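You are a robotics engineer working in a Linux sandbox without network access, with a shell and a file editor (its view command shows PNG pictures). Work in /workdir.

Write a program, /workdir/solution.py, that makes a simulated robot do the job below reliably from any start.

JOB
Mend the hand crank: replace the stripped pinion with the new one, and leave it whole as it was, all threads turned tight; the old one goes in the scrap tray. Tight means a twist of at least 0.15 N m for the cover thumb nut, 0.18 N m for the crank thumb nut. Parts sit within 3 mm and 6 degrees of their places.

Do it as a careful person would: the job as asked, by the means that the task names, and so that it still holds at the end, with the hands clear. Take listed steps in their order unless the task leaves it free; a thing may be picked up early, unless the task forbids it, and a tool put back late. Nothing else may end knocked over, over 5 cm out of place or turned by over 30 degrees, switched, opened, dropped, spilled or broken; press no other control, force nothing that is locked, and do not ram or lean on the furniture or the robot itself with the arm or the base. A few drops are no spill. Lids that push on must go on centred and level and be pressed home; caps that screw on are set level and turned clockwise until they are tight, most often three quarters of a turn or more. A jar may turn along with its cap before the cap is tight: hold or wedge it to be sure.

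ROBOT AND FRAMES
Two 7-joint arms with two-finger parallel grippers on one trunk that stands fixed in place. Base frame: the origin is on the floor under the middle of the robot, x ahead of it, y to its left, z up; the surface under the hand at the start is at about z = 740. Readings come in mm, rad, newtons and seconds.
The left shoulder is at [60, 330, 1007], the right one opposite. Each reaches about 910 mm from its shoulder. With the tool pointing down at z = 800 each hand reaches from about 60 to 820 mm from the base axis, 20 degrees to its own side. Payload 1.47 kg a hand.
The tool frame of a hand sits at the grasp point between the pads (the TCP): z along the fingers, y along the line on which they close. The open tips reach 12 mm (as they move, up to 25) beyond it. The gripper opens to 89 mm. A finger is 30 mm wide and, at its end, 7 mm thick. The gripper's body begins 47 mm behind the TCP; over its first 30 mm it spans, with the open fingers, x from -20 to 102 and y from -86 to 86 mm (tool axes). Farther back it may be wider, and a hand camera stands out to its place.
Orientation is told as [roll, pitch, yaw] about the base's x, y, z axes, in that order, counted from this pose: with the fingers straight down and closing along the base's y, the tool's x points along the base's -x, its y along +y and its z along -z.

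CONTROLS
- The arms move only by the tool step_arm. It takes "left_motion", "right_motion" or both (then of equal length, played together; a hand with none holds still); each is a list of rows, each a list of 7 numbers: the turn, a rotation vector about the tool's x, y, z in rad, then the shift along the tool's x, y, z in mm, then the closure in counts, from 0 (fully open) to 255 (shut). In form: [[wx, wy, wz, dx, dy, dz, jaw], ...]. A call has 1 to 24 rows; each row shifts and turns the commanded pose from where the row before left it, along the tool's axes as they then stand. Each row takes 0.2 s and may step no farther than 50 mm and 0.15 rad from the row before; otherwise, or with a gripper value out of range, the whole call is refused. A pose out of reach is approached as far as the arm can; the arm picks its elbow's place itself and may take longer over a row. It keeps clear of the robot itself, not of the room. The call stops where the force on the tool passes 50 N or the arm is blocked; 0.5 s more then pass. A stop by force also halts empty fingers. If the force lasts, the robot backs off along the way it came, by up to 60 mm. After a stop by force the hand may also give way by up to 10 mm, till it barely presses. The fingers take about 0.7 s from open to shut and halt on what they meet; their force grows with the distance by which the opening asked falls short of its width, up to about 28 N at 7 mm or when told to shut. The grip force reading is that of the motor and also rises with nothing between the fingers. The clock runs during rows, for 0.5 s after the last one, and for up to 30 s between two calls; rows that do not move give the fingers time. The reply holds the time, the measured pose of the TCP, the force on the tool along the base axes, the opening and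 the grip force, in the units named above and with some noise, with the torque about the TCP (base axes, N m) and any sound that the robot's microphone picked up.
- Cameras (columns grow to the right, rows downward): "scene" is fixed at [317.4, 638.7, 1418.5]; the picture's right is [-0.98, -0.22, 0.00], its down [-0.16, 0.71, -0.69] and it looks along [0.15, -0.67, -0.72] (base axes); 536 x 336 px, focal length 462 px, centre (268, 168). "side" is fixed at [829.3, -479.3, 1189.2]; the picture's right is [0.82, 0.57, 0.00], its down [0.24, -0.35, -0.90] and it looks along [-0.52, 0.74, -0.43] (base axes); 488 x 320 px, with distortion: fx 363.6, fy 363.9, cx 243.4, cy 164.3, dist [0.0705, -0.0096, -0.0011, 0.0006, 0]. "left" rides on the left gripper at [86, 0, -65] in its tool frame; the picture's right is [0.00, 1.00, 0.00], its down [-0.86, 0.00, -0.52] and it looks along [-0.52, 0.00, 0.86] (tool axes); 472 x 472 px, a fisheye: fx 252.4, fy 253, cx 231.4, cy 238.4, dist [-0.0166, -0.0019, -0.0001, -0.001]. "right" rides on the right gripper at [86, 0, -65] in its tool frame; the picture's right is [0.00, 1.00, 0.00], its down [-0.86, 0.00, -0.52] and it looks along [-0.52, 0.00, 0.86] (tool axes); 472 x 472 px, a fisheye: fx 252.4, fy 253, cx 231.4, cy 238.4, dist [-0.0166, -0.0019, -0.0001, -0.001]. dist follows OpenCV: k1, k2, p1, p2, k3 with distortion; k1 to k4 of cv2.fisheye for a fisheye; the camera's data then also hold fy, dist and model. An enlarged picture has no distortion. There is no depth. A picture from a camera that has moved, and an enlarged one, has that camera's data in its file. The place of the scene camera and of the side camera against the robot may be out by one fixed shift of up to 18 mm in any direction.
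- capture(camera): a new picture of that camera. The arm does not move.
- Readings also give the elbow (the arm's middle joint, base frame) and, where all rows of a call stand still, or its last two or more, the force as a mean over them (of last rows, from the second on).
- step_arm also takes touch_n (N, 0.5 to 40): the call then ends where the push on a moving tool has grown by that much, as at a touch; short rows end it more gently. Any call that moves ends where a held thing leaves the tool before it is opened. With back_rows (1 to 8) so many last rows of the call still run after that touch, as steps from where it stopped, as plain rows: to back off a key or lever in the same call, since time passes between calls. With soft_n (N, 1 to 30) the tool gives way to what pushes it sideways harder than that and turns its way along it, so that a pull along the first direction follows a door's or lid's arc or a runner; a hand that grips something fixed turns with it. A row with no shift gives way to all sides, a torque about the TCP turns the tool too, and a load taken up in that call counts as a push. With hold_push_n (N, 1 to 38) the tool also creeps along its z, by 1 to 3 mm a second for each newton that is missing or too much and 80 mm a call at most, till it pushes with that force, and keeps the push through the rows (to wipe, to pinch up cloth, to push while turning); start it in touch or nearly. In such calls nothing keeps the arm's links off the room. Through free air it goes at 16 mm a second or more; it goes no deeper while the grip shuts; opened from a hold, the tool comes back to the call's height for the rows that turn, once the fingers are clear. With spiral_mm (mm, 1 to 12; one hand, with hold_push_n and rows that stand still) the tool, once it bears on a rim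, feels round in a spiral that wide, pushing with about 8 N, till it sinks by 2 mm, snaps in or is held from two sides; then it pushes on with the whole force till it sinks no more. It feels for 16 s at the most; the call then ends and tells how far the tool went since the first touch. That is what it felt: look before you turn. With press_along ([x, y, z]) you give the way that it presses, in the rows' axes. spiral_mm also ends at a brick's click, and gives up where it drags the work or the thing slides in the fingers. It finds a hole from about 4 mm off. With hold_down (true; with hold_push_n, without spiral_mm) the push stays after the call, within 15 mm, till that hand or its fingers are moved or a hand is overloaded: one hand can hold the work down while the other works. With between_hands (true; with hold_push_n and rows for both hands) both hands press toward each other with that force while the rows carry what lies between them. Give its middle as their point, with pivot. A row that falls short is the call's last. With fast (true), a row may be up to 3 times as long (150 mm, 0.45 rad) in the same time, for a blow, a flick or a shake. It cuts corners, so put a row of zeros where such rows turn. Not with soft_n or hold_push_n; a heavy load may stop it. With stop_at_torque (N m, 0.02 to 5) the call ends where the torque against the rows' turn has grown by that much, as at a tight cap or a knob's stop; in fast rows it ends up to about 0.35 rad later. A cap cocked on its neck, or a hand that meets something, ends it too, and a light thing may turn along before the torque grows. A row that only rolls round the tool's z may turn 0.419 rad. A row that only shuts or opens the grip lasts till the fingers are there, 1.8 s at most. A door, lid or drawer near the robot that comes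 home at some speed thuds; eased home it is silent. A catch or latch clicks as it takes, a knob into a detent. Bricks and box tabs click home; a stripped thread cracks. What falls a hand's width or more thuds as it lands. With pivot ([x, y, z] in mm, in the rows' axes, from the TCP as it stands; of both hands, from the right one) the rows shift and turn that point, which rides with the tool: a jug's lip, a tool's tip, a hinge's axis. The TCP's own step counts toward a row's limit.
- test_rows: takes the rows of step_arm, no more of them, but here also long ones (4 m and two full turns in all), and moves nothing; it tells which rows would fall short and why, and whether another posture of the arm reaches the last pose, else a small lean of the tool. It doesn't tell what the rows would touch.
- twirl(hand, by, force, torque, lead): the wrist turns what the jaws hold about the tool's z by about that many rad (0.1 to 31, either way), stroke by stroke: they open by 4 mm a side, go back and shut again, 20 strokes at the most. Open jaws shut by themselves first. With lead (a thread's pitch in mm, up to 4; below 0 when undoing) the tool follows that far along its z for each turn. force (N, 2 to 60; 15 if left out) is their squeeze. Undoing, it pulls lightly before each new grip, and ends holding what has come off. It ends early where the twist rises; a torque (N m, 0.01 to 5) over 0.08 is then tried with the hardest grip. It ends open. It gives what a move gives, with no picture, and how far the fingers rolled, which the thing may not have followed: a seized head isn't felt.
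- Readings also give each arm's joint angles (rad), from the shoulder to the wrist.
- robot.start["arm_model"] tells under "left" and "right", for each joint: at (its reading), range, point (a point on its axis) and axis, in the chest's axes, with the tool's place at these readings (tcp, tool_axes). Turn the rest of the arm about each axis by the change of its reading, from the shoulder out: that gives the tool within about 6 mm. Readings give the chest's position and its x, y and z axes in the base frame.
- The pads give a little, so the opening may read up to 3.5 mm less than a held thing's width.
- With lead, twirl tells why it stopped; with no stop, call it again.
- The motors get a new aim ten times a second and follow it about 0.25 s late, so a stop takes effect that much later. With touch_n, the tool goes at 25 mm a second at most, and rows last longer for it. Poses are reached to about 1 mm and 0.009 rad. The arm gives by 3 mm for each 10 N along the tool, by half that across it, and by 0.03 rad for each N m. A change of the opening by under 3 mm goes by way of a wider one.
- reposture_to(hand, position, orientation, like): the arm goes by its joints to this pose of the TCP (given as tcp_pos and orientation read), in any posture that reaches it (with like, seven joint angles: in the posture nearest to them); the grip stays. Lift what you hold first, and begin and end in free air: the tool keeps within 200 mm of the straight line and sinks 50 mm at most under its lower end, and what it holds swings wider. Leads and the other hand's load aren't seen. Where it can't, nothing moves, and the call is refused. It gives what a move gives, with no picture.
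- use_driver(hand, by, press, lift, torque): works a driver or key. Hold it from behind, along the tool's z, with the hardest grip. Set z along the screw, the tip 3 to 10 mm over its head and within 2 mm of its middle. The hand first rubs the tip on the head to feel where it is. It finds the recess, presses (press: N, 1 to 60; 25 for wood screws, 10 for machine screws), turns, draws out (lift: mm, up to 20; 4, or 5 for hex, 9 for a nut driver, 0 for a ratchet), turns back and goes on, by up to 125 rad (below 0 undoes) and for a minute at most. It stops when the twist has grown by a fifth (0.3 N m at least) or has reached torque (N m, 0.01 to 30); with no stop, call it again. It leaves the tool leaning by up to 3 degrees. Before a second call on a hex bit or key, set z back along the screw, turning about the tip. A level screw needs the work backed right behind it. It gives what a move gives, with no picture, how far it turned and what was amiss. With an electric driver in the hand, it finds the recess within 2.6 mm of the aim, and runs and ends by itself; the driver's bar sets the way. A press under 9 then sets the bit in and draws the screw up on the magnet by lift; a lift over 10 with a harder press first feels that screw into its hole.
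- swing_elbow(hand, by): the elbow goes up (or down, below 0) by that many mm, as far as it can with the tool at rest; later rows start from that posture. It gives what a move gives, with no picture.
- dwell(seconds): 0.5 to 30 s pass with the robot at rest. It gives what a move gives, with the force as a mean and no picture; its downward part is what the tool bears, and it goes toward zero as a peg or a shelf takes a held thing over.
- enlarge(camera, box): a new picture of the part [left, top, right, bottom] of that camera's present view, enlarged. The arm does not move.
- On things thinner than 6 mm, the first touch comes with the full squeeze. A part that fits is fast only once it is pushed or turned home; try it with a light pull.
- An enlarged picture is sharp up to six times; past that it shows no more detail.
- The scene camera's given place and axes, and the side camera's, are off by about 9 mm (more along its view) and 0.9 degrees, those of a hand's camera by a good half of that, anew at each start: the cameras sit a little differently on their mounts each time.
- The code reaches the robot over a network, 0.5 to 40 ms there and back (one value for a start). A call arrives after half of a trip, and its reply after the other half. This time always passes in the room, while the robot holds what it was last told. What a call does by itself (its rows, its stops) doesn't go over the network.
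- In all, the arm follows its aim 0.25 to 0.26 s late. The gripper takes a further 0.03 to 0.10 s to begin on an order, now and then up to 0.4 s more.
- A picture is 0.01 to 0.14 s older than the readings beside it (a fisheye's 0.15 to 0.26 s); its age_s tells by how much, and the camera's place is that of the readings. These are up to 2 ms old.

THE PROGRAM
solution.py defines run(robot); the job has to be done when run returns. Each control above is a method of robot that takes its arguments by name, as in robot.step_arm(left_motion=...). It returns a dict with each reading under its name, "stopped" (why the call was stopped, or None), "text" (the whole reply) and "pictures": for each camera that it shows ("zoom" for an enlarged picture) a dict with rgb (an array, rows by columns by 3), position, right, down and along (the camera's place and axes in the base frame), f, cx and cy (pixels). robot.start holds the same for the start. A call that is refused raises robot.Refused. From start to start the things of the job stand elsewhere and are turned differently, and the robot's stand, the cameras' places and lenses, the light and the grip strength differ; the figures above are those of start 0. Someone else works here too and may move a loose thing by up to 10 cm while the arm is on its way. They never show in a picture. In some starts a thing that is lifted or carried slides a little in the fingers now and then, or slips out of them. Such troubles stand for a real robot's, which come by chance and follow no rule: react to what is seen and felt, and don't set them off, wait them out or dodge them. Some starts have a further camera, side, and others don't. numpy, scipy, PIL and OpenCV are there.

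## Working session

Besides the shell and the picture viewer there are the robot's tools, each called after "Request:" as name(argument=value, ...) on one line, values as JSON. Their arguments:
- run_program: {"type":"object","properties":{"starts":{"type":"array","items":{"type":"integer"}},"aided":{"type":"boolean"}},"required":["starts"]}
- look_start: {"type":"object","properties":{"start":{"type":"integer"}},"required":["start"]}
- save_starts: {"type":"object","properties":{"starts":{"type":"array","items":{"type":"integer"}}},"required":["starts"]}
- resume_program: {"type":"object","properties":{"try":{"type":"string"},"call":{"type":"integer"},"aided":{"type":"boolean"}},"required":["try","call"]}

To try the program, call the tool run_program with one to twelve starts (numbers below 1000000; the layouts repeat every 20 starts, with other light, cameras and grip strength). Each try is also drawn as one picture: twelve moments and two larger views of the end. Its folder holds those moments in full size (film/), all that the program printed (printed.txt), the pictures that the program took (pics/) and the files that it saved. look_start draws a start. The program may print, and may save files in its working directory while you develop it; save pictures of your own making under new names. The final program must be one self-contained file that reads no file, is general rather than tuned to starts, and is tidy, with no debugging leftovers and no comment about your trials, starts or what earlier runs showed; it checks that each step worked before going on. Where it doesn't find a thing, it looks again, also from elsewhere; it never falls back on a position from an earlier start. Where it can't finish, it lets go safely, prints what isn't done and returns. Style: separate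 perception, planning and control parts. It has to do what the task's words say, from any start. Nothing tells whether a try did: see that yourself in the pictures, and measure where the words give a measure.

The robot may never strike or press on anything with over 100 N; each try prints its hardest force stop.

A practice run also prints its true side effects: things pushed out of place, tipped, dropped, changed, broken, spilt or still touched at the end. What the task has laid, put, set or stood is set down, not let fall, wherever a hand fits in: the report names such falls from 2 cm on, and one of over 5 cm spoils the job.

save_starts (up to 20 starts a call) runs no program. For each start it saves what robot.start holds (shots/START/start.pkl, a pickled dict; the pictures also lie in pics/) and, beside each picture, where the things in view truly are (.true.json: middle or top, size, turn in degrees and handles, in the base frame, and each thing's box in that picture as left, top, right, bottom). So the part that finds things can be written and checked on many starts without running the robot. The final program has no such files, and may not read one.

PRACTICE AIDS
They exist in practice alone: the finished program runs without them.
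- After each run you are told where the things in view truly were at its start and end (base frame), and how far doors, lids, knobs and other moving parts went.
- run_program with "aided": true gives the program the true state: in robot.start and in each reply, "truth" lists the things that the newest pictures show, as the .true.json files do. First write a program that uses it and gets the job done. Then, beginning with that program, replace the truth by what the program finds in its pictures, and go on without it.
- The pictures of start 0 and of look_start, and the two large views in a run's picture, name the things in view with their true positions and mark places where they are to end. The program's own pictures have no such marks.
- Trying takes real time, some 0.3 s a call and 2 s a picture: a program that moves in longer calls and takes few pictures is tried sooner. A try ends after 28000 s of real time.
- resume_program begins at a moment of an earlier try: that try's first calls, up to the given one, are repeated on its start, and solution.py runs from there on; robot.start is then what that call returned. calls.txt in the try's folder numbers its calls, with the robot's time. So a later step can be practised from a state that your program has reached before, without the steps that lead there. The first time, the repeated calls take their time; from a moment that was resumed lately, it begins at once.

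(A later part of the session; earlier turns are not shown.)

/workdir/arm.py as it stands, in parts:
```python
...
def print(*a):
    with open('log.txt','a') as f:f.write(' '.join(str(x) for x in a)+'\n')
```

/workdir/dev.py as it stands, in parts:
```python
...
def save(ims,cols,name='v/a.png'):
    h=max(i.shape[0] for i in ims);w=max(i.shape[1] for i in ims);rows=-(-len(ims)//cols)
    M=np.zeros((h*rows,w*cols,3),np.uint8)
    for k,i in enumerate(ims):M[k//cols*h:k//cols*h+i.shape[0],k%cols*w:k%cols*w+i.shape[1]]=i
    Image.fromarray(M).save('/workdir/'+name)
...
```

Request:
run_program(starts=[120,121,122,123,124,125,126,127,128,129])

```text
start 120: the program ran to its end; ended at 1019 s after 772 calls; force stops 0; side effects: none; picture: runs/038_start120/film.png
truly, at the start (base frame, mm): hand crank body middle [464.0, 231.0, 796.0], turned -64.0 degrees; new pinion middle [500.0, 78.0, 760.0], turned 137.0 degrees; gear cover middle [469.0, 221.0, 793.0], turned -64.0 degrees; crank arm middle [453.0, 254.0, 843.0], turned -64.0 degrees; cover thumb nut middle [447.0, 173.0, 806.0], turned -64.0 degrees; cover thumb nut middle [521.0, 208.0, 806.0], turned -64.0 degrees; crank thumb nut middle [464.0, 232.0, 835.0], turned -64.0 degrees; scrap top [500.0, -89.0, 756.0], turned 104.0 degrees; scrap tray middle [500.0, -89.0, 763.0], turned 104.0 degrees; hand crank board middle [425.0, 90.0, 755.0], turned -90.0 degrees; hand crank leaflet middle [725.0, 82.0, 873.0], turned -96.0 degrees; red t-shirt middle [615.0, 626.0, 776.0]
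truly, at the end (base frame, mm): hand crank body middle [464.0, 230.0, 796.0], turned -64.0 degrees; large gear middle [463.0, 231.0, 795.0], turned -64.0 degrees; new pinion middle [485.0, 187.0, 786.0], turned 136.0 degrees; gear cover middle [469.0, 219.0, 793.0], turned -64.0 degrees; crank arm middle [453.0, 253.0, 843.0], turned -65.0 degrees; cover thumb nut middle [447.0, 171.0, 806.0], turned 130.0 degrees; cover thumb nut middle [520.0, 207.0, 806.0], turned 132.0 degrees; crank thumb nut middle [464.0, 231.0, 835.0], turned -168.0 degrees; stripped pinion middle [501.0, -89.0, 764.0], turned 14.0 degrees; scrap top [500.0, -89.0, 756.0], turned 104.0 degrees; hand crank board middle [425.0, 90.0, 755.0], turned -90.0 degrees; folded blue shorts middle [370.0, -622.0, 763.0], turned -90.0 degrees; folded blue shorts middle [356.0, -630.0, 747.0], turned -91.0 degrees; hand crank leaflet middle [725.0, 82.0, 873.0], turned -96.0 degrees; scrap tray middle [500.0, -89.0, 763.0], turned 104.0 degrees; blue shorts middle [596.0, -445.0, 771.0]

start 121: the program ran to its end; ended at 949 s after 728 calls; force stops 0; side effects: none; picture: runs/038_start121/film.png
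truly, at the start (base frame, mm): hand crank body middle [344.0, 102.0, 796.0], turned -74.0 degrees; new pinion middle [527.0, 5.0, 760.0], turned -40.0 degrees; gear cover middle [348.0, 91.0, 793.0], turned -74.0 degrees; crank arm middle [337.0, 127.0, 843.0], turned -74.0 degrees; cover thumb nut middle [317.0, 47.0, 806.0], turned -74.0 degrees; cover thumb nut middle [396.0, 70.0, 806.0], turned -74.0 degrees; crank thumb nut middle [344.0, 103.0, 835.0], turned -74.0 degrees; scrap top [370.0, -106.0, 756.0], turned -86.0 degrees; scrap tray middle [370.0, -106.0, 763.0], turned -86.0 degrees; hand crank board middle [425.0, 90.0, 755.0], turned -90.0 degrees; hand crank leaflet middle [727.0, 93.0, 873.0], turned -98.0 degrees; red t-shirt middle [615.0, 625.0, 776.0]
truly, at the end (base frame, mm): hand crank body middle [343.0, 103.0, 796.0], turned -75.0 degrees; large gear middle [343.0, 104.0, 795.0], turned -75.0 degrees; new pinion middle [355.0, 58.0, 786.0], turned -35.0 degrees; gear cover middle [346.0, 93.0, 793.0], turned -75.0 degrees; crank arm middle [336.0, 128.0, 843.0], turned -75.0 degrees; cover thumb nut middle [315.0, 49.0, 806.0], turned 123.0 degrees; cover thumb nut middle [394.0, 71.0, 806.0], turned 129.0 degrees; crank thumb nut middle [343.0, 104.0, 835.0], turned 126.0 degrees; stripped pinion middle [371.0, -106.0, 764.0], turned 4.0 degrees; scrap top [370.0, -106.0, 756.0], turned -86.0 degrees; hand crank board middle [425.0, 90.0, 755.0], turned -90.0 degrees; folded blue shorts middle [370.0, -622.0, 763.0], turned -90.0 degrees; scrap tray middle [370.0, -106.0, 763.0], turned -86.0 degrees; folded blue shorts middle [356.0, -631.0, 747.0], turned -91.0 degrees; hand crank leaflet middle [727.0, 93.0, 873.0], turned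 -98.0 degrees; blue shorts middle [596.0, -445.0, 771.0]

start 122: the program ran to its end; ended at 1007 s after 767 calls; force stops 0; side effects: none; picture: runs/038_start122/film.png
truly, at the start (base frame, mm): hand crank body middle [497.0, 214.0, 796.0], turned -115.0 degrees; new pinion middle [385.0, 64.0, 760.0], turned 17.0 degrees; gear cover middle [493.0, 204.0, 793.0], turned -114.0 degrees; crank arm middle [508.0, 238.0, 843.0], turned -115.0 degrees; cover thumb nut middle [441.0, 190.0, 806.0], turned -115.0 degrees; cover thumb nut middle [516.0, 156.0, 806.0], turned -115.0 degrees; crank thumb nut middle [498.0, 215.0, 835.0], turned -115.0 degrees; scrap top [482.0, -96.0, 756.0], turned 99.0 degrees; scrap tray middle [482.0, -96.0, 763.0], turned 99.0 degrees; hand crank board middle [425.0, 90.0, 755.0], turned -90.0 degrees; hand crank leaflet middle [734.0, 101.0, 873.0], turned -92.0 degrees; red t-shirt middle [615.0, 625.0, 776.0]; cream mending basket middle [610.0, 624.0, 770.0], turned -90.0 degrees
truly, at the end (base frame, mm): hand crank body middle [497.0, 214.0, 796.0], turned -115.0 degrees; large gear middle [498.0, 214.0, 795.0], turned -115.0 degrees; new pinion middle [478.0, 171.0, 786.0], turned 25.0 degrees; gear cover middle [493.0, 203.0, 793.0], turned -115.0 degrees; crank arm middle [509.0, 237.0, 843.0], turned -116.0 degrees; cover thumb nut middle [441.0, 190.0, 806.0], turned 88.0 degrees; cover thumb nut middle [516.0, 155.0, 806.0], turned 27.0 degrees; crank thumb nut middle [498.0, 214.0, 835.0], turned 89.0 degrees; stripped pinion middle [482.0, -96.0, 764.0], turned -171.0 degrees; scrap top [482.0, -96.0, 756.0], turned 99.0 degrees; hand crank board middle [425.0, 90.0, 755.0],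 turned -90.0 degrees; hand crank leaflet middle [734.0, 101.0, 873.0], turned -92.0 degrees; folded blue shorts middle [370.0, -622.0, 763.0], turned -90.0 degrees; folded blue shorts middle [356.0, -631.0, 747.0], turned -91.0 degrees; scrap tray middle [482.0, -96.0, 763.0], turned 99.0 degrees; blue shorts middle [596.0, -445.0, 771.0]

start 123: the program ran to its end; ended at 964 s after 740 calls; force stops 0; side effects: none; picture: runs/038_start123/film.png
truly, at the start (base frame, mm): hand crank body middle [490.0, 309.0, 796.0], turned -115.0 degrees; new pinion middle [419.0, 3.0, 760.0], turned -56.0 degrees; gear cover middle [485.0, 299.0, 793.0], turned -115.0 degrees; crank arm middle [501.0, 333.0, 843.0], turned -115.0 degrees; cover thumb nut middle [434.0, 286.0, 806.0], turned -115.0 degrees; cover thumb nut middle [508.0, 251.0, 806.0], turned -115.0 degrees; crank thumb nut middle [490.0, 310.0, 835.0], turned -115.0 degrees; scrap top [314.0, -38.0, 756.0], turned -165.0 degrees; scrap tray middle [314.0, -38.0, 763.0], turned -165.0 degrees; hand crank board middle [425.0, 190.0, 755.0], turned -90.0 degrees
truly, at the end (base frame, mm): hand crank body middle [490.0, 310.0, 796.0], turned -115.0 degrees; large gear middle [490.0, 311.0, 795.0], turned -115.0 degrees; new pinion middle [470.0, 267.0, 786.0], turned -55.0 degrees; gear cover middle [485.0, 300.0, 793.0], turned -115.0 degrees; crank arm middle [502.0, 333.0, 843.0], turned -117.0 degrees; cover thumb nut middle [434.0, 286.0, 806.0], turned 80.0 degrees; cover thumb nut middle [508.0, 252.0, 806.0], turned 42.0 degrees; crank thumb nut middle [490.0, 311.0, 835.0], turned 84.0 degrees; stripped pinion middle [314.0, -39.0, 764.0], turned -76.0 degrees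; scrap top [314.0, -38.0, 756.0], turned -165.0 degrees; hand crank board middle [425.0, 190.0, 755.0], turned -90.0 degrees; hand crank leaflet middle [721.0, 218.0, 873.0], turned -87.0 degrees; folded blue shorts middle [370.0, -522.0, 763.0], turned -90.0 degrees; folded blue shorts middle [356.0, -530.0, 747.0], turned -91.0 degrees; red t-shirt middle [615.0, 726.0, 776.0]; cream mending basket middle [610.0, 724.0, 770.0], turned -90.0 degrees

start 124: the program ran to its end; ended at 975 s after 723 calls; force stops 0; side effects: none; picture: runs/038_start124/film.png
truly, at the start (base frame, mm): hand crank body middle [642.0, 98.0, 796.0], turned -76.0 degrees; new pinion middle [657.0, -46.0, 760.0], turned 118.0 degrees; gear cover middle [645.0, 87.0, 793.0], turned -76.0 degrees; crank arm middle [636.0, 123.0, 843.0], turned -76.0 degrees; cover thumb nut middle [613.0, 44.0, 806.0], turned -76.0 degrees; cover thumb nut middle [693.0, 64.0, 806.0], turned -76.0 degrees; crank thumb nut middle [642.0, 99.0, 835.0], turned -76.0 degrees; scrap top [469.0, -93.0, 756.0], turned 180.0 degrees; scrap tray middle [469.0, -93.0, 763.0], turned 180.0 degrees; hand crank board middle [575.0, 140.0, 755.0], turned -90.0 degrees
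truly, at the end (base frame, mm): hand crank body middle [642.0, 97.0, 796.0], turned -76.0 degrees; large gear middle [641.0, 98.0, 795.0], turned -76.0 degrees; new pinion middle [653.0, 52.0, 786.0], turned -156.0 degrees; gear cover middle [644.0, 87.0, 793.0], turned -76.0 degrees; crank arm middle [635.0, 122.0, 843.0], turned -76.0 degrees; cover thumb nut middle [613.0, 44.0, 806.0], turned 123.0 degrees; cover thumb nut middle [692.0, 63.0, 806.0], turned 121.0 degrees; crank thumb nut middle [641.0, 98.0, 835.0], turned 125.0 degrees; stripped pinion middle [469.0, -94.0, 764.0], turned -90.0 degrees; scrap top [469.0, -93.0, 756.0], turned 180.0 degrees; hand crank board middle [575.0, 140.0, 755.0], turned -90.0 degrees; hand crank leaflet middle [859.0, 126.0, 873.0], turned -94.0 degrees; scrap tray middle [469.0, -93.0, 763.0], turned 180.0 degrees; folded blue shorts middle [520.0, -572.0, 763.0], turned -90.0 degrees; folded blue shorts middle [506.0, -580.0, 747.0], turned -91.0 degrees

start 125: the program ran to its end; ended at 958 s after 728 calls; force stops 0; side effects: none; picture: runs/038_start125/film.png
truly, at the start (base frame, mm): hand crank body middle [541.0, 148.0, 796.0], turned -122.0 degrees; new pinion middle [421.0, -69.0, 760.0], turned 14.0 degrees; gear cover middle [535.0, 139.0, 793.0], turned -122.0 degrees; crank arm middle [554.0, 171.0, 843.0], turned -122.0 degrees; cover thumb nut middle [482.0, 132.0, 806.0], turned -122.0 degrees; cover thumb nut middle [551.0, 89.0, 806.0], turned -122.0 degrees; crank thumb nut middle [541.0, 149.0, 835.0], turned -122.0 degrees; scrap top [365.0, 70.0, 756.0], turned 148.0 degrees; scrap tray middle [365.0, 70.0, 763.0], turned 148.0 degrees; hand crank leaflet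 middle [767.0, 193.0, 873.0], turned -93.0 degrees; hand crank board middle [475.0, 140.0, 755.0], turned -90.0 degrees; red t-shirt middle [665.0, 675.0, 776.0]; blue shorts middle [646.0, -395.0, 771.0]; cream mending basket middle [660.0, 674.0, 770.0], turned -90.0 degrees; grey mending basket middle [660.0, -394.0, 770.0], turned -90.0 degrees
truly, at the end (base frame, mm): hand crank body middle [541.0, 148.0, 796.0], turned -122.0 degrees; large gear middle [541.0, 148.0, 795.0], turned -122.0 degrees; new pinion middle [516.0, 108.0, 786.0], turned 17.0 degrees; gear cover middle [535.0, 138.0, 793.0], turned -122.0 degrees; crank arm middle [555.0, 169.0, 843.0], turned -124.0 degrees; cover thumb nut middle [482.0, 131.0, 806.0], turned 83.0 degrees; cover thumb nut middle [551.0, 88.0, 806.0], turned 77.0 degrees; crank thumb nut middle [541.0, 148.0, 835.0], turned 78.0 degrees; stripped pinion middle [364.0, 70.0, 764.0], turned -122.0 degrees; scrap top [365.0, 70.0, 756.0], turned 148.0 degrees; hand crank board middle [475.0, 140.0, 755.0], turned -90.0 degrees; hand crank leaflet middle [767.0, 193.0, 873.0], turned -93.0 degrees; scrap tray middle [365.0, 70.0, 763.0], turned 148.0 degrees; folded blue shorts middle [420.0, -572.0, 763.0], turned -90.0 degrees; folded blue shorts middle [406.0, -581.0, 747.0], turned -91.0 degrees

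start 126: the program ran to its end; ended at 1122 s after 807 calls; force stops 0; side effects: none; picture: runs/038_start126/film.png
truly, at the start (base frame, mm): hand crank body middle [531.0, 192.0, 796.0], turned -122.0 degrees; new pinion middle [367.0, -40.0, 760.0], turned 161.0 degrees; gear cover middle [525.0, 182.0, 793.0], turned -122.0 degrees; crank arm middle [545.0, 214.0, 843.0], turned -122.0 degrees; cover thumb nut middle [472.0, 175.0, 806.0], turned -122.0 degrees; cover thumb nut middle [541.0, 132.0, 806.0], turned -122.0 degrees; crank thumb nut middle [531.0, 193.0, 835.0], turned -122.0 degrees; scrap top [497.0, -83.0, 756.0], turned 138.0 degrees; scrap tray middle [497.0, -83.0, 763.0], turned 138.0 degrees; hand crank board middle [475.0, 140.0, 755.0], turned -90.0 degrees
truly, at the end (base frame, mm): hand crank body middle [528.0, 191.0, 796.0], turned -123.0 degrees; large gear middle [529.0, 192.0, 795.0], turned -123.0 degrees; new pinion middle [503.0, 152.0, 786.0], turned 158.0 degrees; gear cover middle [522.0, 182.0, 793.0], turned -123.0 degrees; crank arm middle [542.0, 213.0, 843.0], turned -124.0 degrees; cover thumb nut middle [469.0, 175.0, 806.0], turned 83.0 degrees; cover thumb nut middle [539.0, 131.0, 806.0], turned 76.0 degrees; crank thumb nut middle [529.0, 192.0, 835.0], turned 82.0 degrees; stripped pinion middle [497.0, -82.0, 764.0], turned -132.0 degrees; scrap top [496.0, -83.0, 756.0], turned 138.0 degrees; hand crank board middle [474.0, 140.0, 755.0], turned -90.0 degrees; hand crank leaflet middle [781.0, 135.0, 873.0], turned -94.0 degrees; folded blue shorts middle [420.0, -572.0, 763.0], turned -90.0 degrees; folded blue shorts middle [406.0, -581.0, 747.0], turned -91.0 degrees;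 scrap tray middle [496.0, -83.0, 763.0], turned 138.0 degrees

start 127: the program ran to its end; ended at 1027 s after 756 calls; force stops 0; side effects: none; picture: runs/038_start127/film.png
truly, at the start (base frame, mm): hand crank body middle [631.0, 141.0, 796.0], turned -96.0 degrees; new pinion middle [696.0, 261.0, 760.0], turned -60.0 degrees; gear cover middle [629.0, 130.0, 793.0], turned -95.0 degrees; crank arm middle [633.0, 167.0, 843.0], turned -96.0 degrees; cover thumb nut middle [585.0, 101.0, 806.0], turned -96.0 degrees; cover thumb nut middle [667.0, 93.0, 806.0], turned -96.0 degrees; crank thumb nut middle [631.0, 142.0, 835.0], turned -96.0 degrees; scrap top [505.0, -50.0, 756.0], turned -90.0 degrees; scrap tray middle [505.0, -50.0, 763.0], turned -90.0 degrees; folded blue shorts middle [520.0, -472.0, 763.0], turned -90.0 degrees; blue shorts middle [746.0, -295.0, 771.0]; hand crank board middle [575.0, 240.0, 755.0], turned -90.0 degrees; folded blue shorts middle [506.0, -480.0, 747.0], turned -91.0 degrees; grey mending basket middle [760.0, -294.0, 770.0], turned -90.0 degrees
truly, at the end (base frame, mm): hand crank body middle [629.0, 141.0, 796.0], turned -96.0 degrees; large gear middle [629.0, 142.0, 795.0], turned -96.0 degrees; new pinion middle [624.0, 95.0, 786.0], turned -56.0 degrees; gear cover middle [628.0, 131.0, 793.0], turned -96.0 degrees; crank arm middle [632.0, 167.0, 843.0], turned -98.0 degrees; cover thumb nut middle [584.0, 101.0, 806.0], turned 89.0 degrees; cover thumb nut middle [665.0, 92.0, 806.0], turned 103.0 degrees; crank thumb nut middle [629.0, 142.0, 835.0], turned 102.0 degrees; stripped pinion middle [504.0, -51.0, 764.0], turned 179.0 degrees; scrap top [504.0, -50.0, 756.0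], turned -90.0 degrees; hand crank board middle [574.0, 240.0, 755.0], turned -90.0 degrees; hand crank leaflet middle [878.0, 229.0, 873.0], turned -79.0 degrees; scrap tray middle [504.0, -50.0, 763.0], turned -90.0 degrees; folded blue shorts middle [520.0, -472.0, 763.0], turned -90.0 degrees; folded blue shorts middle [506.0, -480.0, 747.0], turned -91.0 degrees

start 128: the program ran to its end; ended at 1028 s after 776 calls; force stops 0; side effects: none; picture: runs/038_start128/film.png
truly, at the start (base frame, mm): hand crank body middle [450.0, 217.0, 796.0], turned -87.0 degrees; new pinion middle [463.0, -4.0, 760.0], turned 178.0 degrees; gear cover middle [451.0, 206.0, 793.0], turned -87.0 degrees; crank arm middle [449.0, 243.0, 843.0], turned -87.0 degrees; cover thumb nut middle [412.0, 170.0, 806.0], turned -87.0 degrees; cover thumb nut middle [494.0, 174.0, 806.0], turned -87.0 degrees; crank thumb nut middle [450.0, 218.0, 835.0], turned -87.0 degrees; scrap top [392.0, -100.0, 756.0], turned -90.0 degrees; scrap tray middle [392.0, -100.0, 763.0], turned -90.0 degrees; hand crank board middle [462.0, 190.0, 755.0], turned -90.0 degrees; hand crank leaflet middle [731.0, 201.0, 873.0], turned -90.0 degrees; red t-shirt middle [665.0, 726.0, 776.0]; cream mending basket middle [660.0, 724.0, 770.0], turned -90.0 degrees
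truly, at the end (base frame, mm): hand crank body middle [449.0, 218.0, 796.0], turned -88.0 degrees; large gear middle [449.0, 219.0, 795.0], turned -88.0 degrees; new pinion middle [451.0, 171.0, 786.0], turned 172.0 degrees; gear cover middle [450.0, 207.0, 793.0], turned -88.0 degrees; crank arm middle [448.0, 244.0, 843.0], turned -89.0 degrees; cover thumb nut middle [410.0, 172.0, 806.0], turned 70.0 degrees; cover thumb nut middle [492.0, 175.0, 806.0], turned 68.0 degrees; crank thumb nut middle [449.0, 219.0, 835.0], turned 117.0 degrees; stripped pinion middle [391.0, -100.0, 764.0], turned 0.0 degrees; scrap top [392.0, -99.0, 756.0], turned -90.0 degrees; hand crank board middle [462.0, 191.0, 755.0], turned -90.0 degrees; hand crank leaflet middle [731.0, 201.0, 873.0], turned -90.0 degrees; folded blue shorts middle [420.0, -522.0, 763.0], turned -90.0 degrees; folded blue shorts middle [406.0, -530.0, 747.0], turned -91.0 degrees; scrap tray middle [392.0, -99.0, 763.0], turned -90.0 degrees

start 129: the program ran to its end; ended at 1021 s after 752 calls; force stops 0; side effects: none; picture: runs/038_start129/film.png
truly, at the start (base frame, mm): hand crank body middle [490.0, 313.0, 796.0], turned -121.0 degrees; new pinion middle [622.0, 276.0, 760.0], turned 21.0 degrees; gear cover middle [484.0, 303.0, 793.0], turned -121.0 degrees; crank arm middle [504.0, 335.0, 843.0], turned -121.0 degrees; cover thumb nut middle [432.0, 295.0, 806.0], turned -121.0 degrees; cover thumb nut middle [502.0, 253.0, 806.0], turned -121.0 degrees; crank thumb nut middle [491.0, 314.0, 835.0], turned -121.0 degrees; scrap top [608.0, 28.0, 756.0], turned 113.0 degrees; scrap tray middle [608.0, 28.0, 763.0], turned 113.0 degrees; hand crank board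 middle [525.0, 190.0, 755.0], turned -90.0 degrees
truly, at the end (base frame, mm): hand crank body middle [489.0, 313.0, 796.0], turned -122.0 degrees; large gear middle [489.0, 314.0, 795.0], turned -122.0 degrees; new pinion middle [464.0, 273.0, 786.0], turned 18.0 degrees; gear cover middle [482.0, 304.0, 793.0], turned -122.0 degrees; crank arm middle [502.0, 335.0, 843.0], turned -122.0 degrees; cover thumb nut middle [430.0, 297.0, 806.0], turned 45.0 degrees; cover thumb nut middle [500.0, 253.0, 806.0], turned 80.0 degrees; crank thumb nut middle [489.0, 314.0, 835.0], turned 81.0 degrees; stripped pinion middle [608.0, 27.0, 764.0], turned -158.0 degrees; scrap top [608.0, 28.0, 756.0], turned 113.0 degrees; hand crank board middle [525.0, 190.0, 755.0], turned -90.0 degrees; folded blue shorts middle [470.0, -522.0, 763.0], turned -90.0 degrees; folded blue shorts middle [456.0, -531.0, 747.0], turned -91.0 degrees; hand crank leaflet middle [810.0, 201.0, 873.0], turned -91.0 degrees; scrap tray middle [608.0, 28.0, 763.0], turned 113.0 degrees
```

```bash
cd /workdir && cat cfg.json && cmp solution.py runs/038_start120/solution.py && echo same && cp solution.py v/final_b.py && for d in runs/038_*; do echo "$d: printed $(wc -c < $d/printed.txt) bytes: $(head -c 300 $d/printed.txt)"; done; ls runs/038_start126; ls runs/038_start126/film; df -h /workdir | tail -1; cat sum.py | head -40
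```

```text
{}
same
runs/038_start120: printed 0 bytes: 
runs/038_start121: printed 0 bytes: 
runs/038_start122: printed 0 bytes: 
runs/038_start123: printed 0 bytes: 
runs/038_start124: printed 0 bytes: 
runs/038_start125: printed 0 bytes: 
runs/038_start126: printed 0 bytes: 
runs/038_start127: printed 0 bytes: 
runs/038_start128: printed 0 bytes: 
runs/038_start129: printed 0 bytes: 
calls.txt
film
film.png
pics
printed.txt
solution.py
00_0s.png
01_35s.png
02_76s.png
03_128s.png
04_184s.png
05_273s.png
06_377s.png
07_521s.png
08_680s.png
09_838s.png
10_982s.png
11_1122s.png
/dev/vda        252G  4.7G   77G   6% /
import json,glob,pickle
import numpy as np
for s in range(20):
    th={}
    for f in glob.glob(f'shots/{s}/pics/*.true.json'):
        for t in json.load(open(f))['things']:
            th[(t['name'],tuple(t.get('centre',t.get('top',[0]))))]=t
    st=pickle.load(open(f'shots/{s}/start.pkl','rb'))
    print('---',s,list(st['pictures']),st['left_tcp_pos'],st['right_tcp_pos'],st['left_orientation'],st['right_orientation'])
    o=''
    for k in sorted(th):
        if k[0]=='scrap':continue
        t=th[k]
        if 'size' not in t: o+=str(t);continue
        o+=f" | {k[0].replace('hand crank ','').replace('thumb ','')} {[int(x) for x in k[1]]} {t['yaw']:.0f}"
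        if s<4: o+=str([int(x) for x in t['size']])
    print(o)
st=pickle.load(open(f'shots/0/start.pkl','rb'))
for k,v in st.items():
    if k not in('pictures','text'):print(k,':',v)
print({k:(v if k!='rgb' else v.shape) for k,v in st['pictures']['left'].items()})
```

View /workdir/runs/038_start126/film.png

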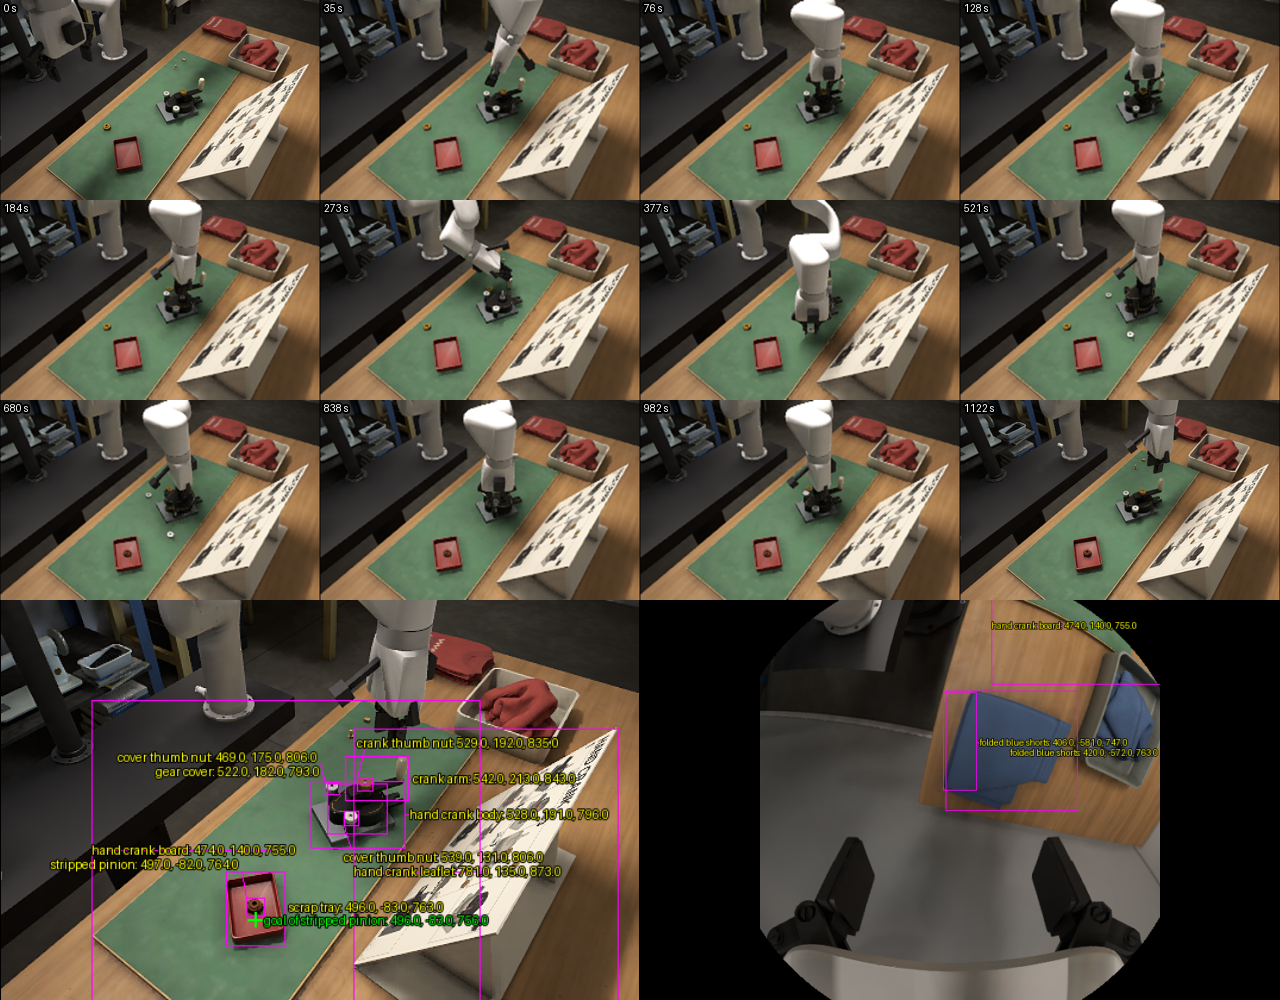

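```bash
cd /workdir && for d in runs/038_*; do echo "$d: captures at $(grep capture $d/calls.txt | awk '{printf "%d ", $2}')"; done; ls runs/038_start126/pics | head -20; ls runs/038_start126/pics | wc -l; awk '$2>170 && $2<330 && ($4=="enlarge"||$4=="capture"||$4=="reposture_to")' runs/038_start126/calls.txt | tr '\n' ';'; cat mont.py
```

```text
runs/038_start120: captures at 9 13 16 20 447 478 578 582 
runs/038_start121: captures at 8 13 16 20 441 471 
runs/038_start122: captures at 9 13 16 21 444 477 
runs/038_start123: captures at 8 12 15 20 433 466 
runs/038_start124: captures at 8 12 15 19 465 498 
runs/038_start125: captures at 8 13 15 19 442 473 
runs/038_start126: captures at 8 12 15 19 195 199 537 568 
runs/038_start127: captures at 8 12 15 20 445 479 529 533 
runs/038_start128: captures at 9 14 16 21 439 471 582 586 
runs/038_start129: captures at 9 13 16 20 224 228 509 541 
000_left.json
000_left.png
000_right.json
000_right.png
000_scene.json
000_scene.png
000_side.json
000_side.png
006_left.json
006_left.png
010_left.json
010_left.png
013_left.json
013_left.png
017_left.json
017_left.png
022_zoom.json
022_zoom.png
027_zoom.json
027_zoom.png
260
122 172.3 s enlarge;129 179.8 s enlarge;140 195.5 s capture;143 199.9 s capture;147 205.8 s enlarge;150 209.2 s enlarge;153 212.6 s enlarge;156 216.0 s enlarge;169 264.6 s enlarge;174 271.0 s enlarge;180 284.1 s enlarge;187 291.1 s enlarge;188 291.2 s enlarge;195 301.1 s enlarge;202 311.1 s enlarge;209 321.1 s enlarge;import sys
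from PIL import Image
def mont(files,out,cols=3,scale=1.0):
    ims=[Image.open(f).convert('RGB') for f in files]
    ims=[i.resize((int(i.width*scale),int(i.height*scale)),Image.LANCZOS) for i in ims]
    w=max(i.width for i in ims);h=max(i.height for i in ims)
    rows=(len(ims)+cols-1)//cols
    M=Image.new('RGB',(w*cols,h*rows))
    for k,i in enumerate(ims):M.paste(i,((k%cols)*w,(k//cols)*h))
    M.save(out)
if __name__=='__main__':
    mont(sys.argv[4:],sys.argv[1],int(sys.argv[2]),float(sys.argv[3]))
```

```bash
cd /workdir && python3 - <<'E'
import glob,re,os
from PIL import Image,ImageDraw
rows=[]
for s,t in ((120,578),(126,195),(127,529),(128,582),(129,224)):
    d=f'runs/038_start{s}'
    calls=[l.split() for l in open(d+'/calls.txt')]
    shots=[(int(c[0]),float(c[1]),c[3]) for c in calls if len(c)>3 and c[3] in('enlarge','capture')]
    files=sorted(f for f in glob.glob(d+'/pics/*.png') if not os.path.basename(f).startswith('000'))
    print(s,len(shots),len(files))
    k=next(i for i,x in enumerate(shots) if x[2]=='capture' and x[1]>=t)
    idx=[k-3,k-2,k-1,k+1,k+2,k+4]
    row=Image.new('RGB',(6*300,300))
    for j,i in enumerate(idx):
        im=Image.open(files[i]).convert('RGB');im.thumbnail((300,300));ImageDraw.Draw(im).text((3,3),f'{s} t={shots[i][1]:.0f} {os.path.basename(files[i])}',fill=(255,255,0));row.paste(im,(j*300,0))
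    rows.append(row)
M=Image.new('RGB',(1800,300*len(rows)))
for i,r in enumerate(rows):M.paste(r,(0,300*i))
M.save('v/a.png')
E
```

```text
120 128 128
126 126 126
127 126 126
128 128 128
129 124 124
```

View /workdir/v/a.png

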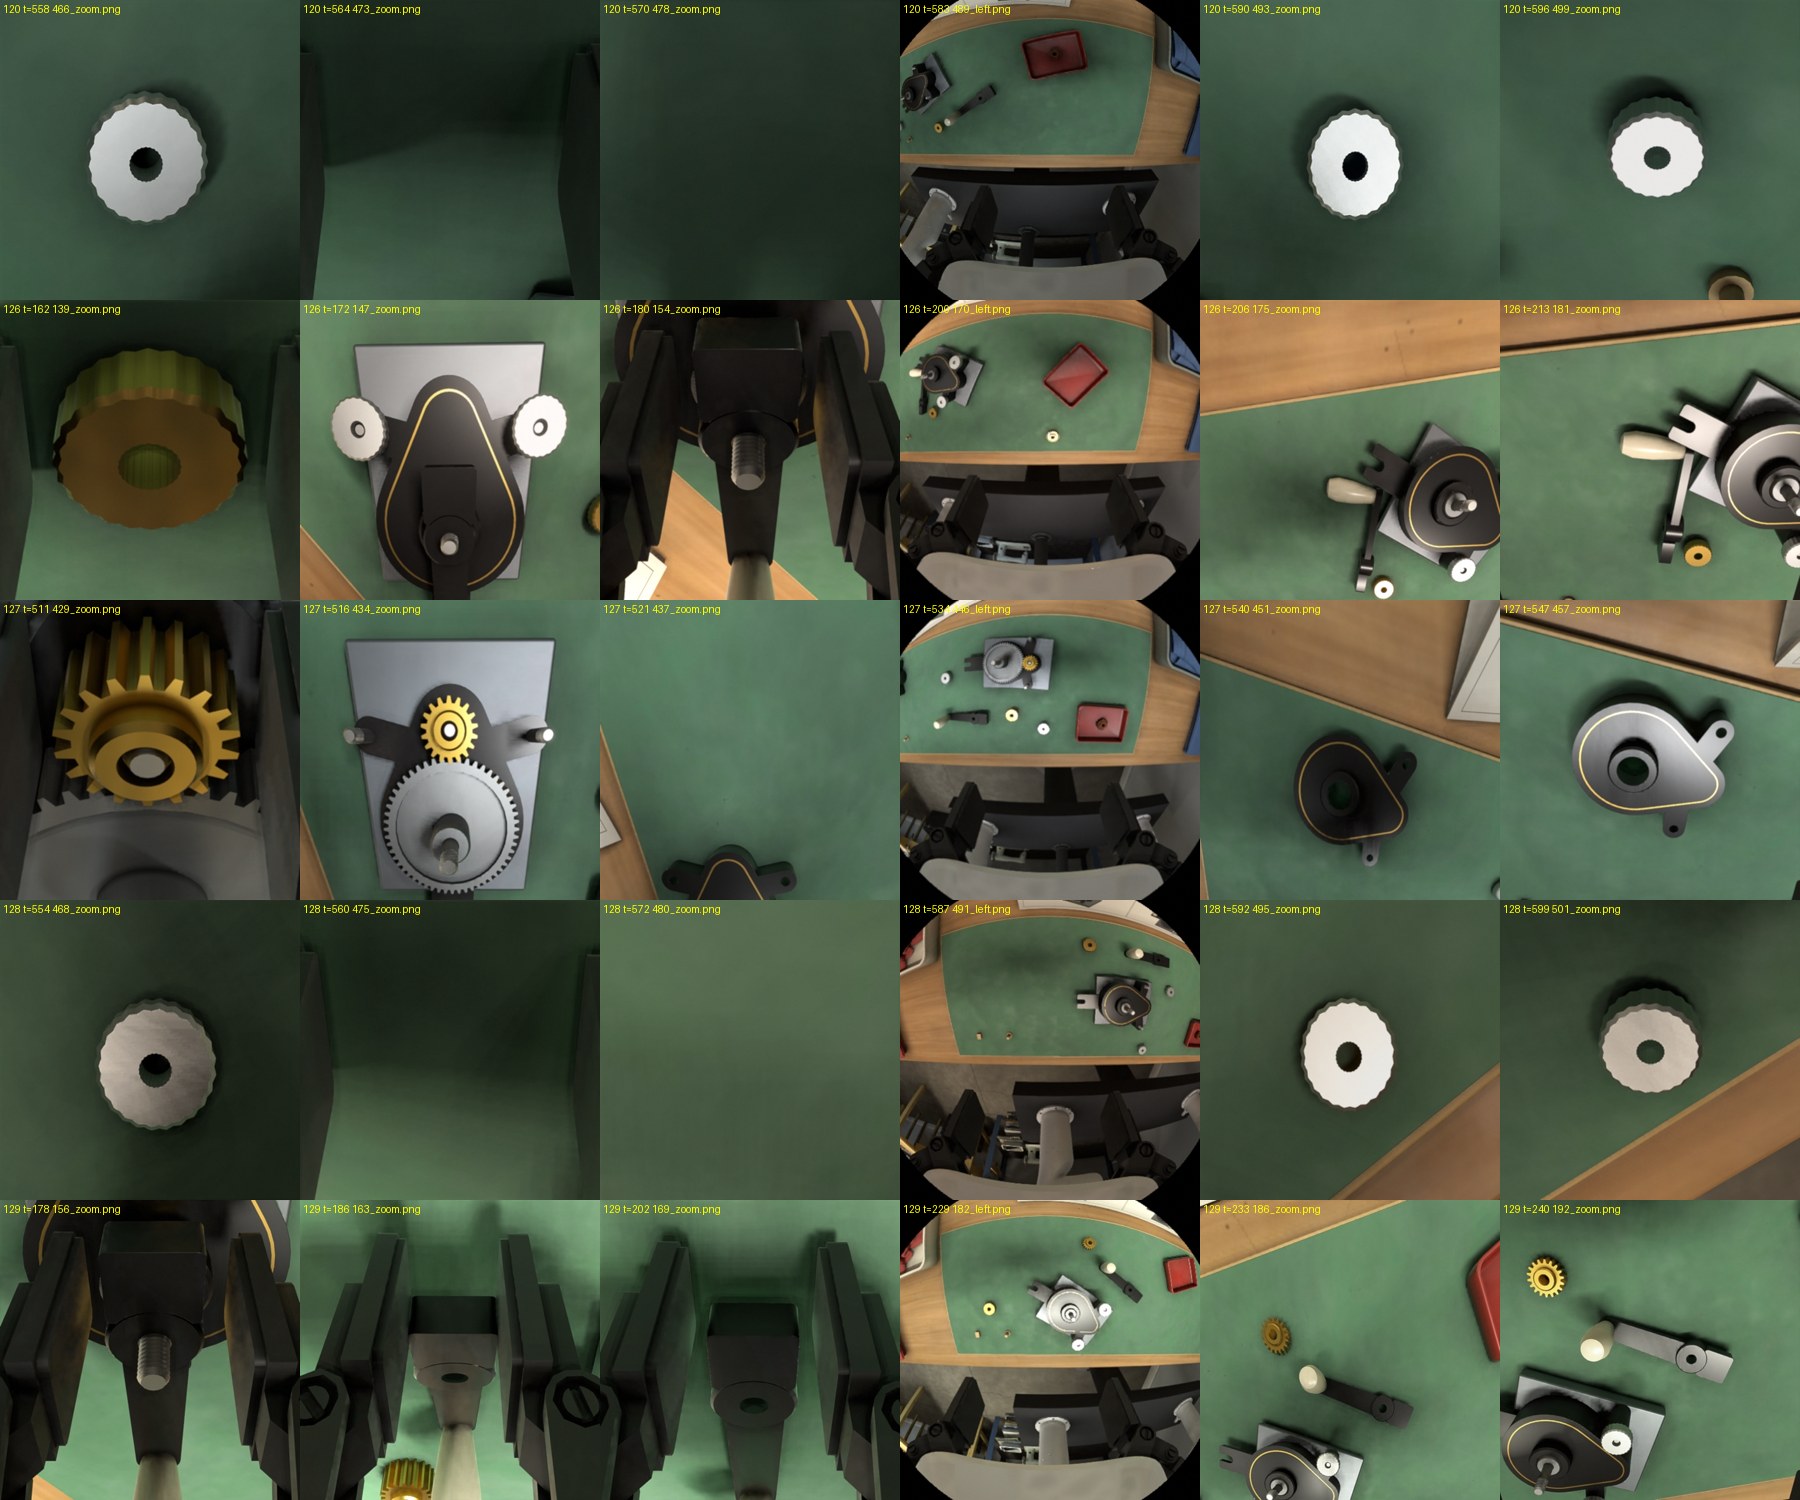

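```bash
cd /workdir && rm -rf runs/038_*/pics && cmp solution.py v/final_b.py && echo same
```

```text
same
```

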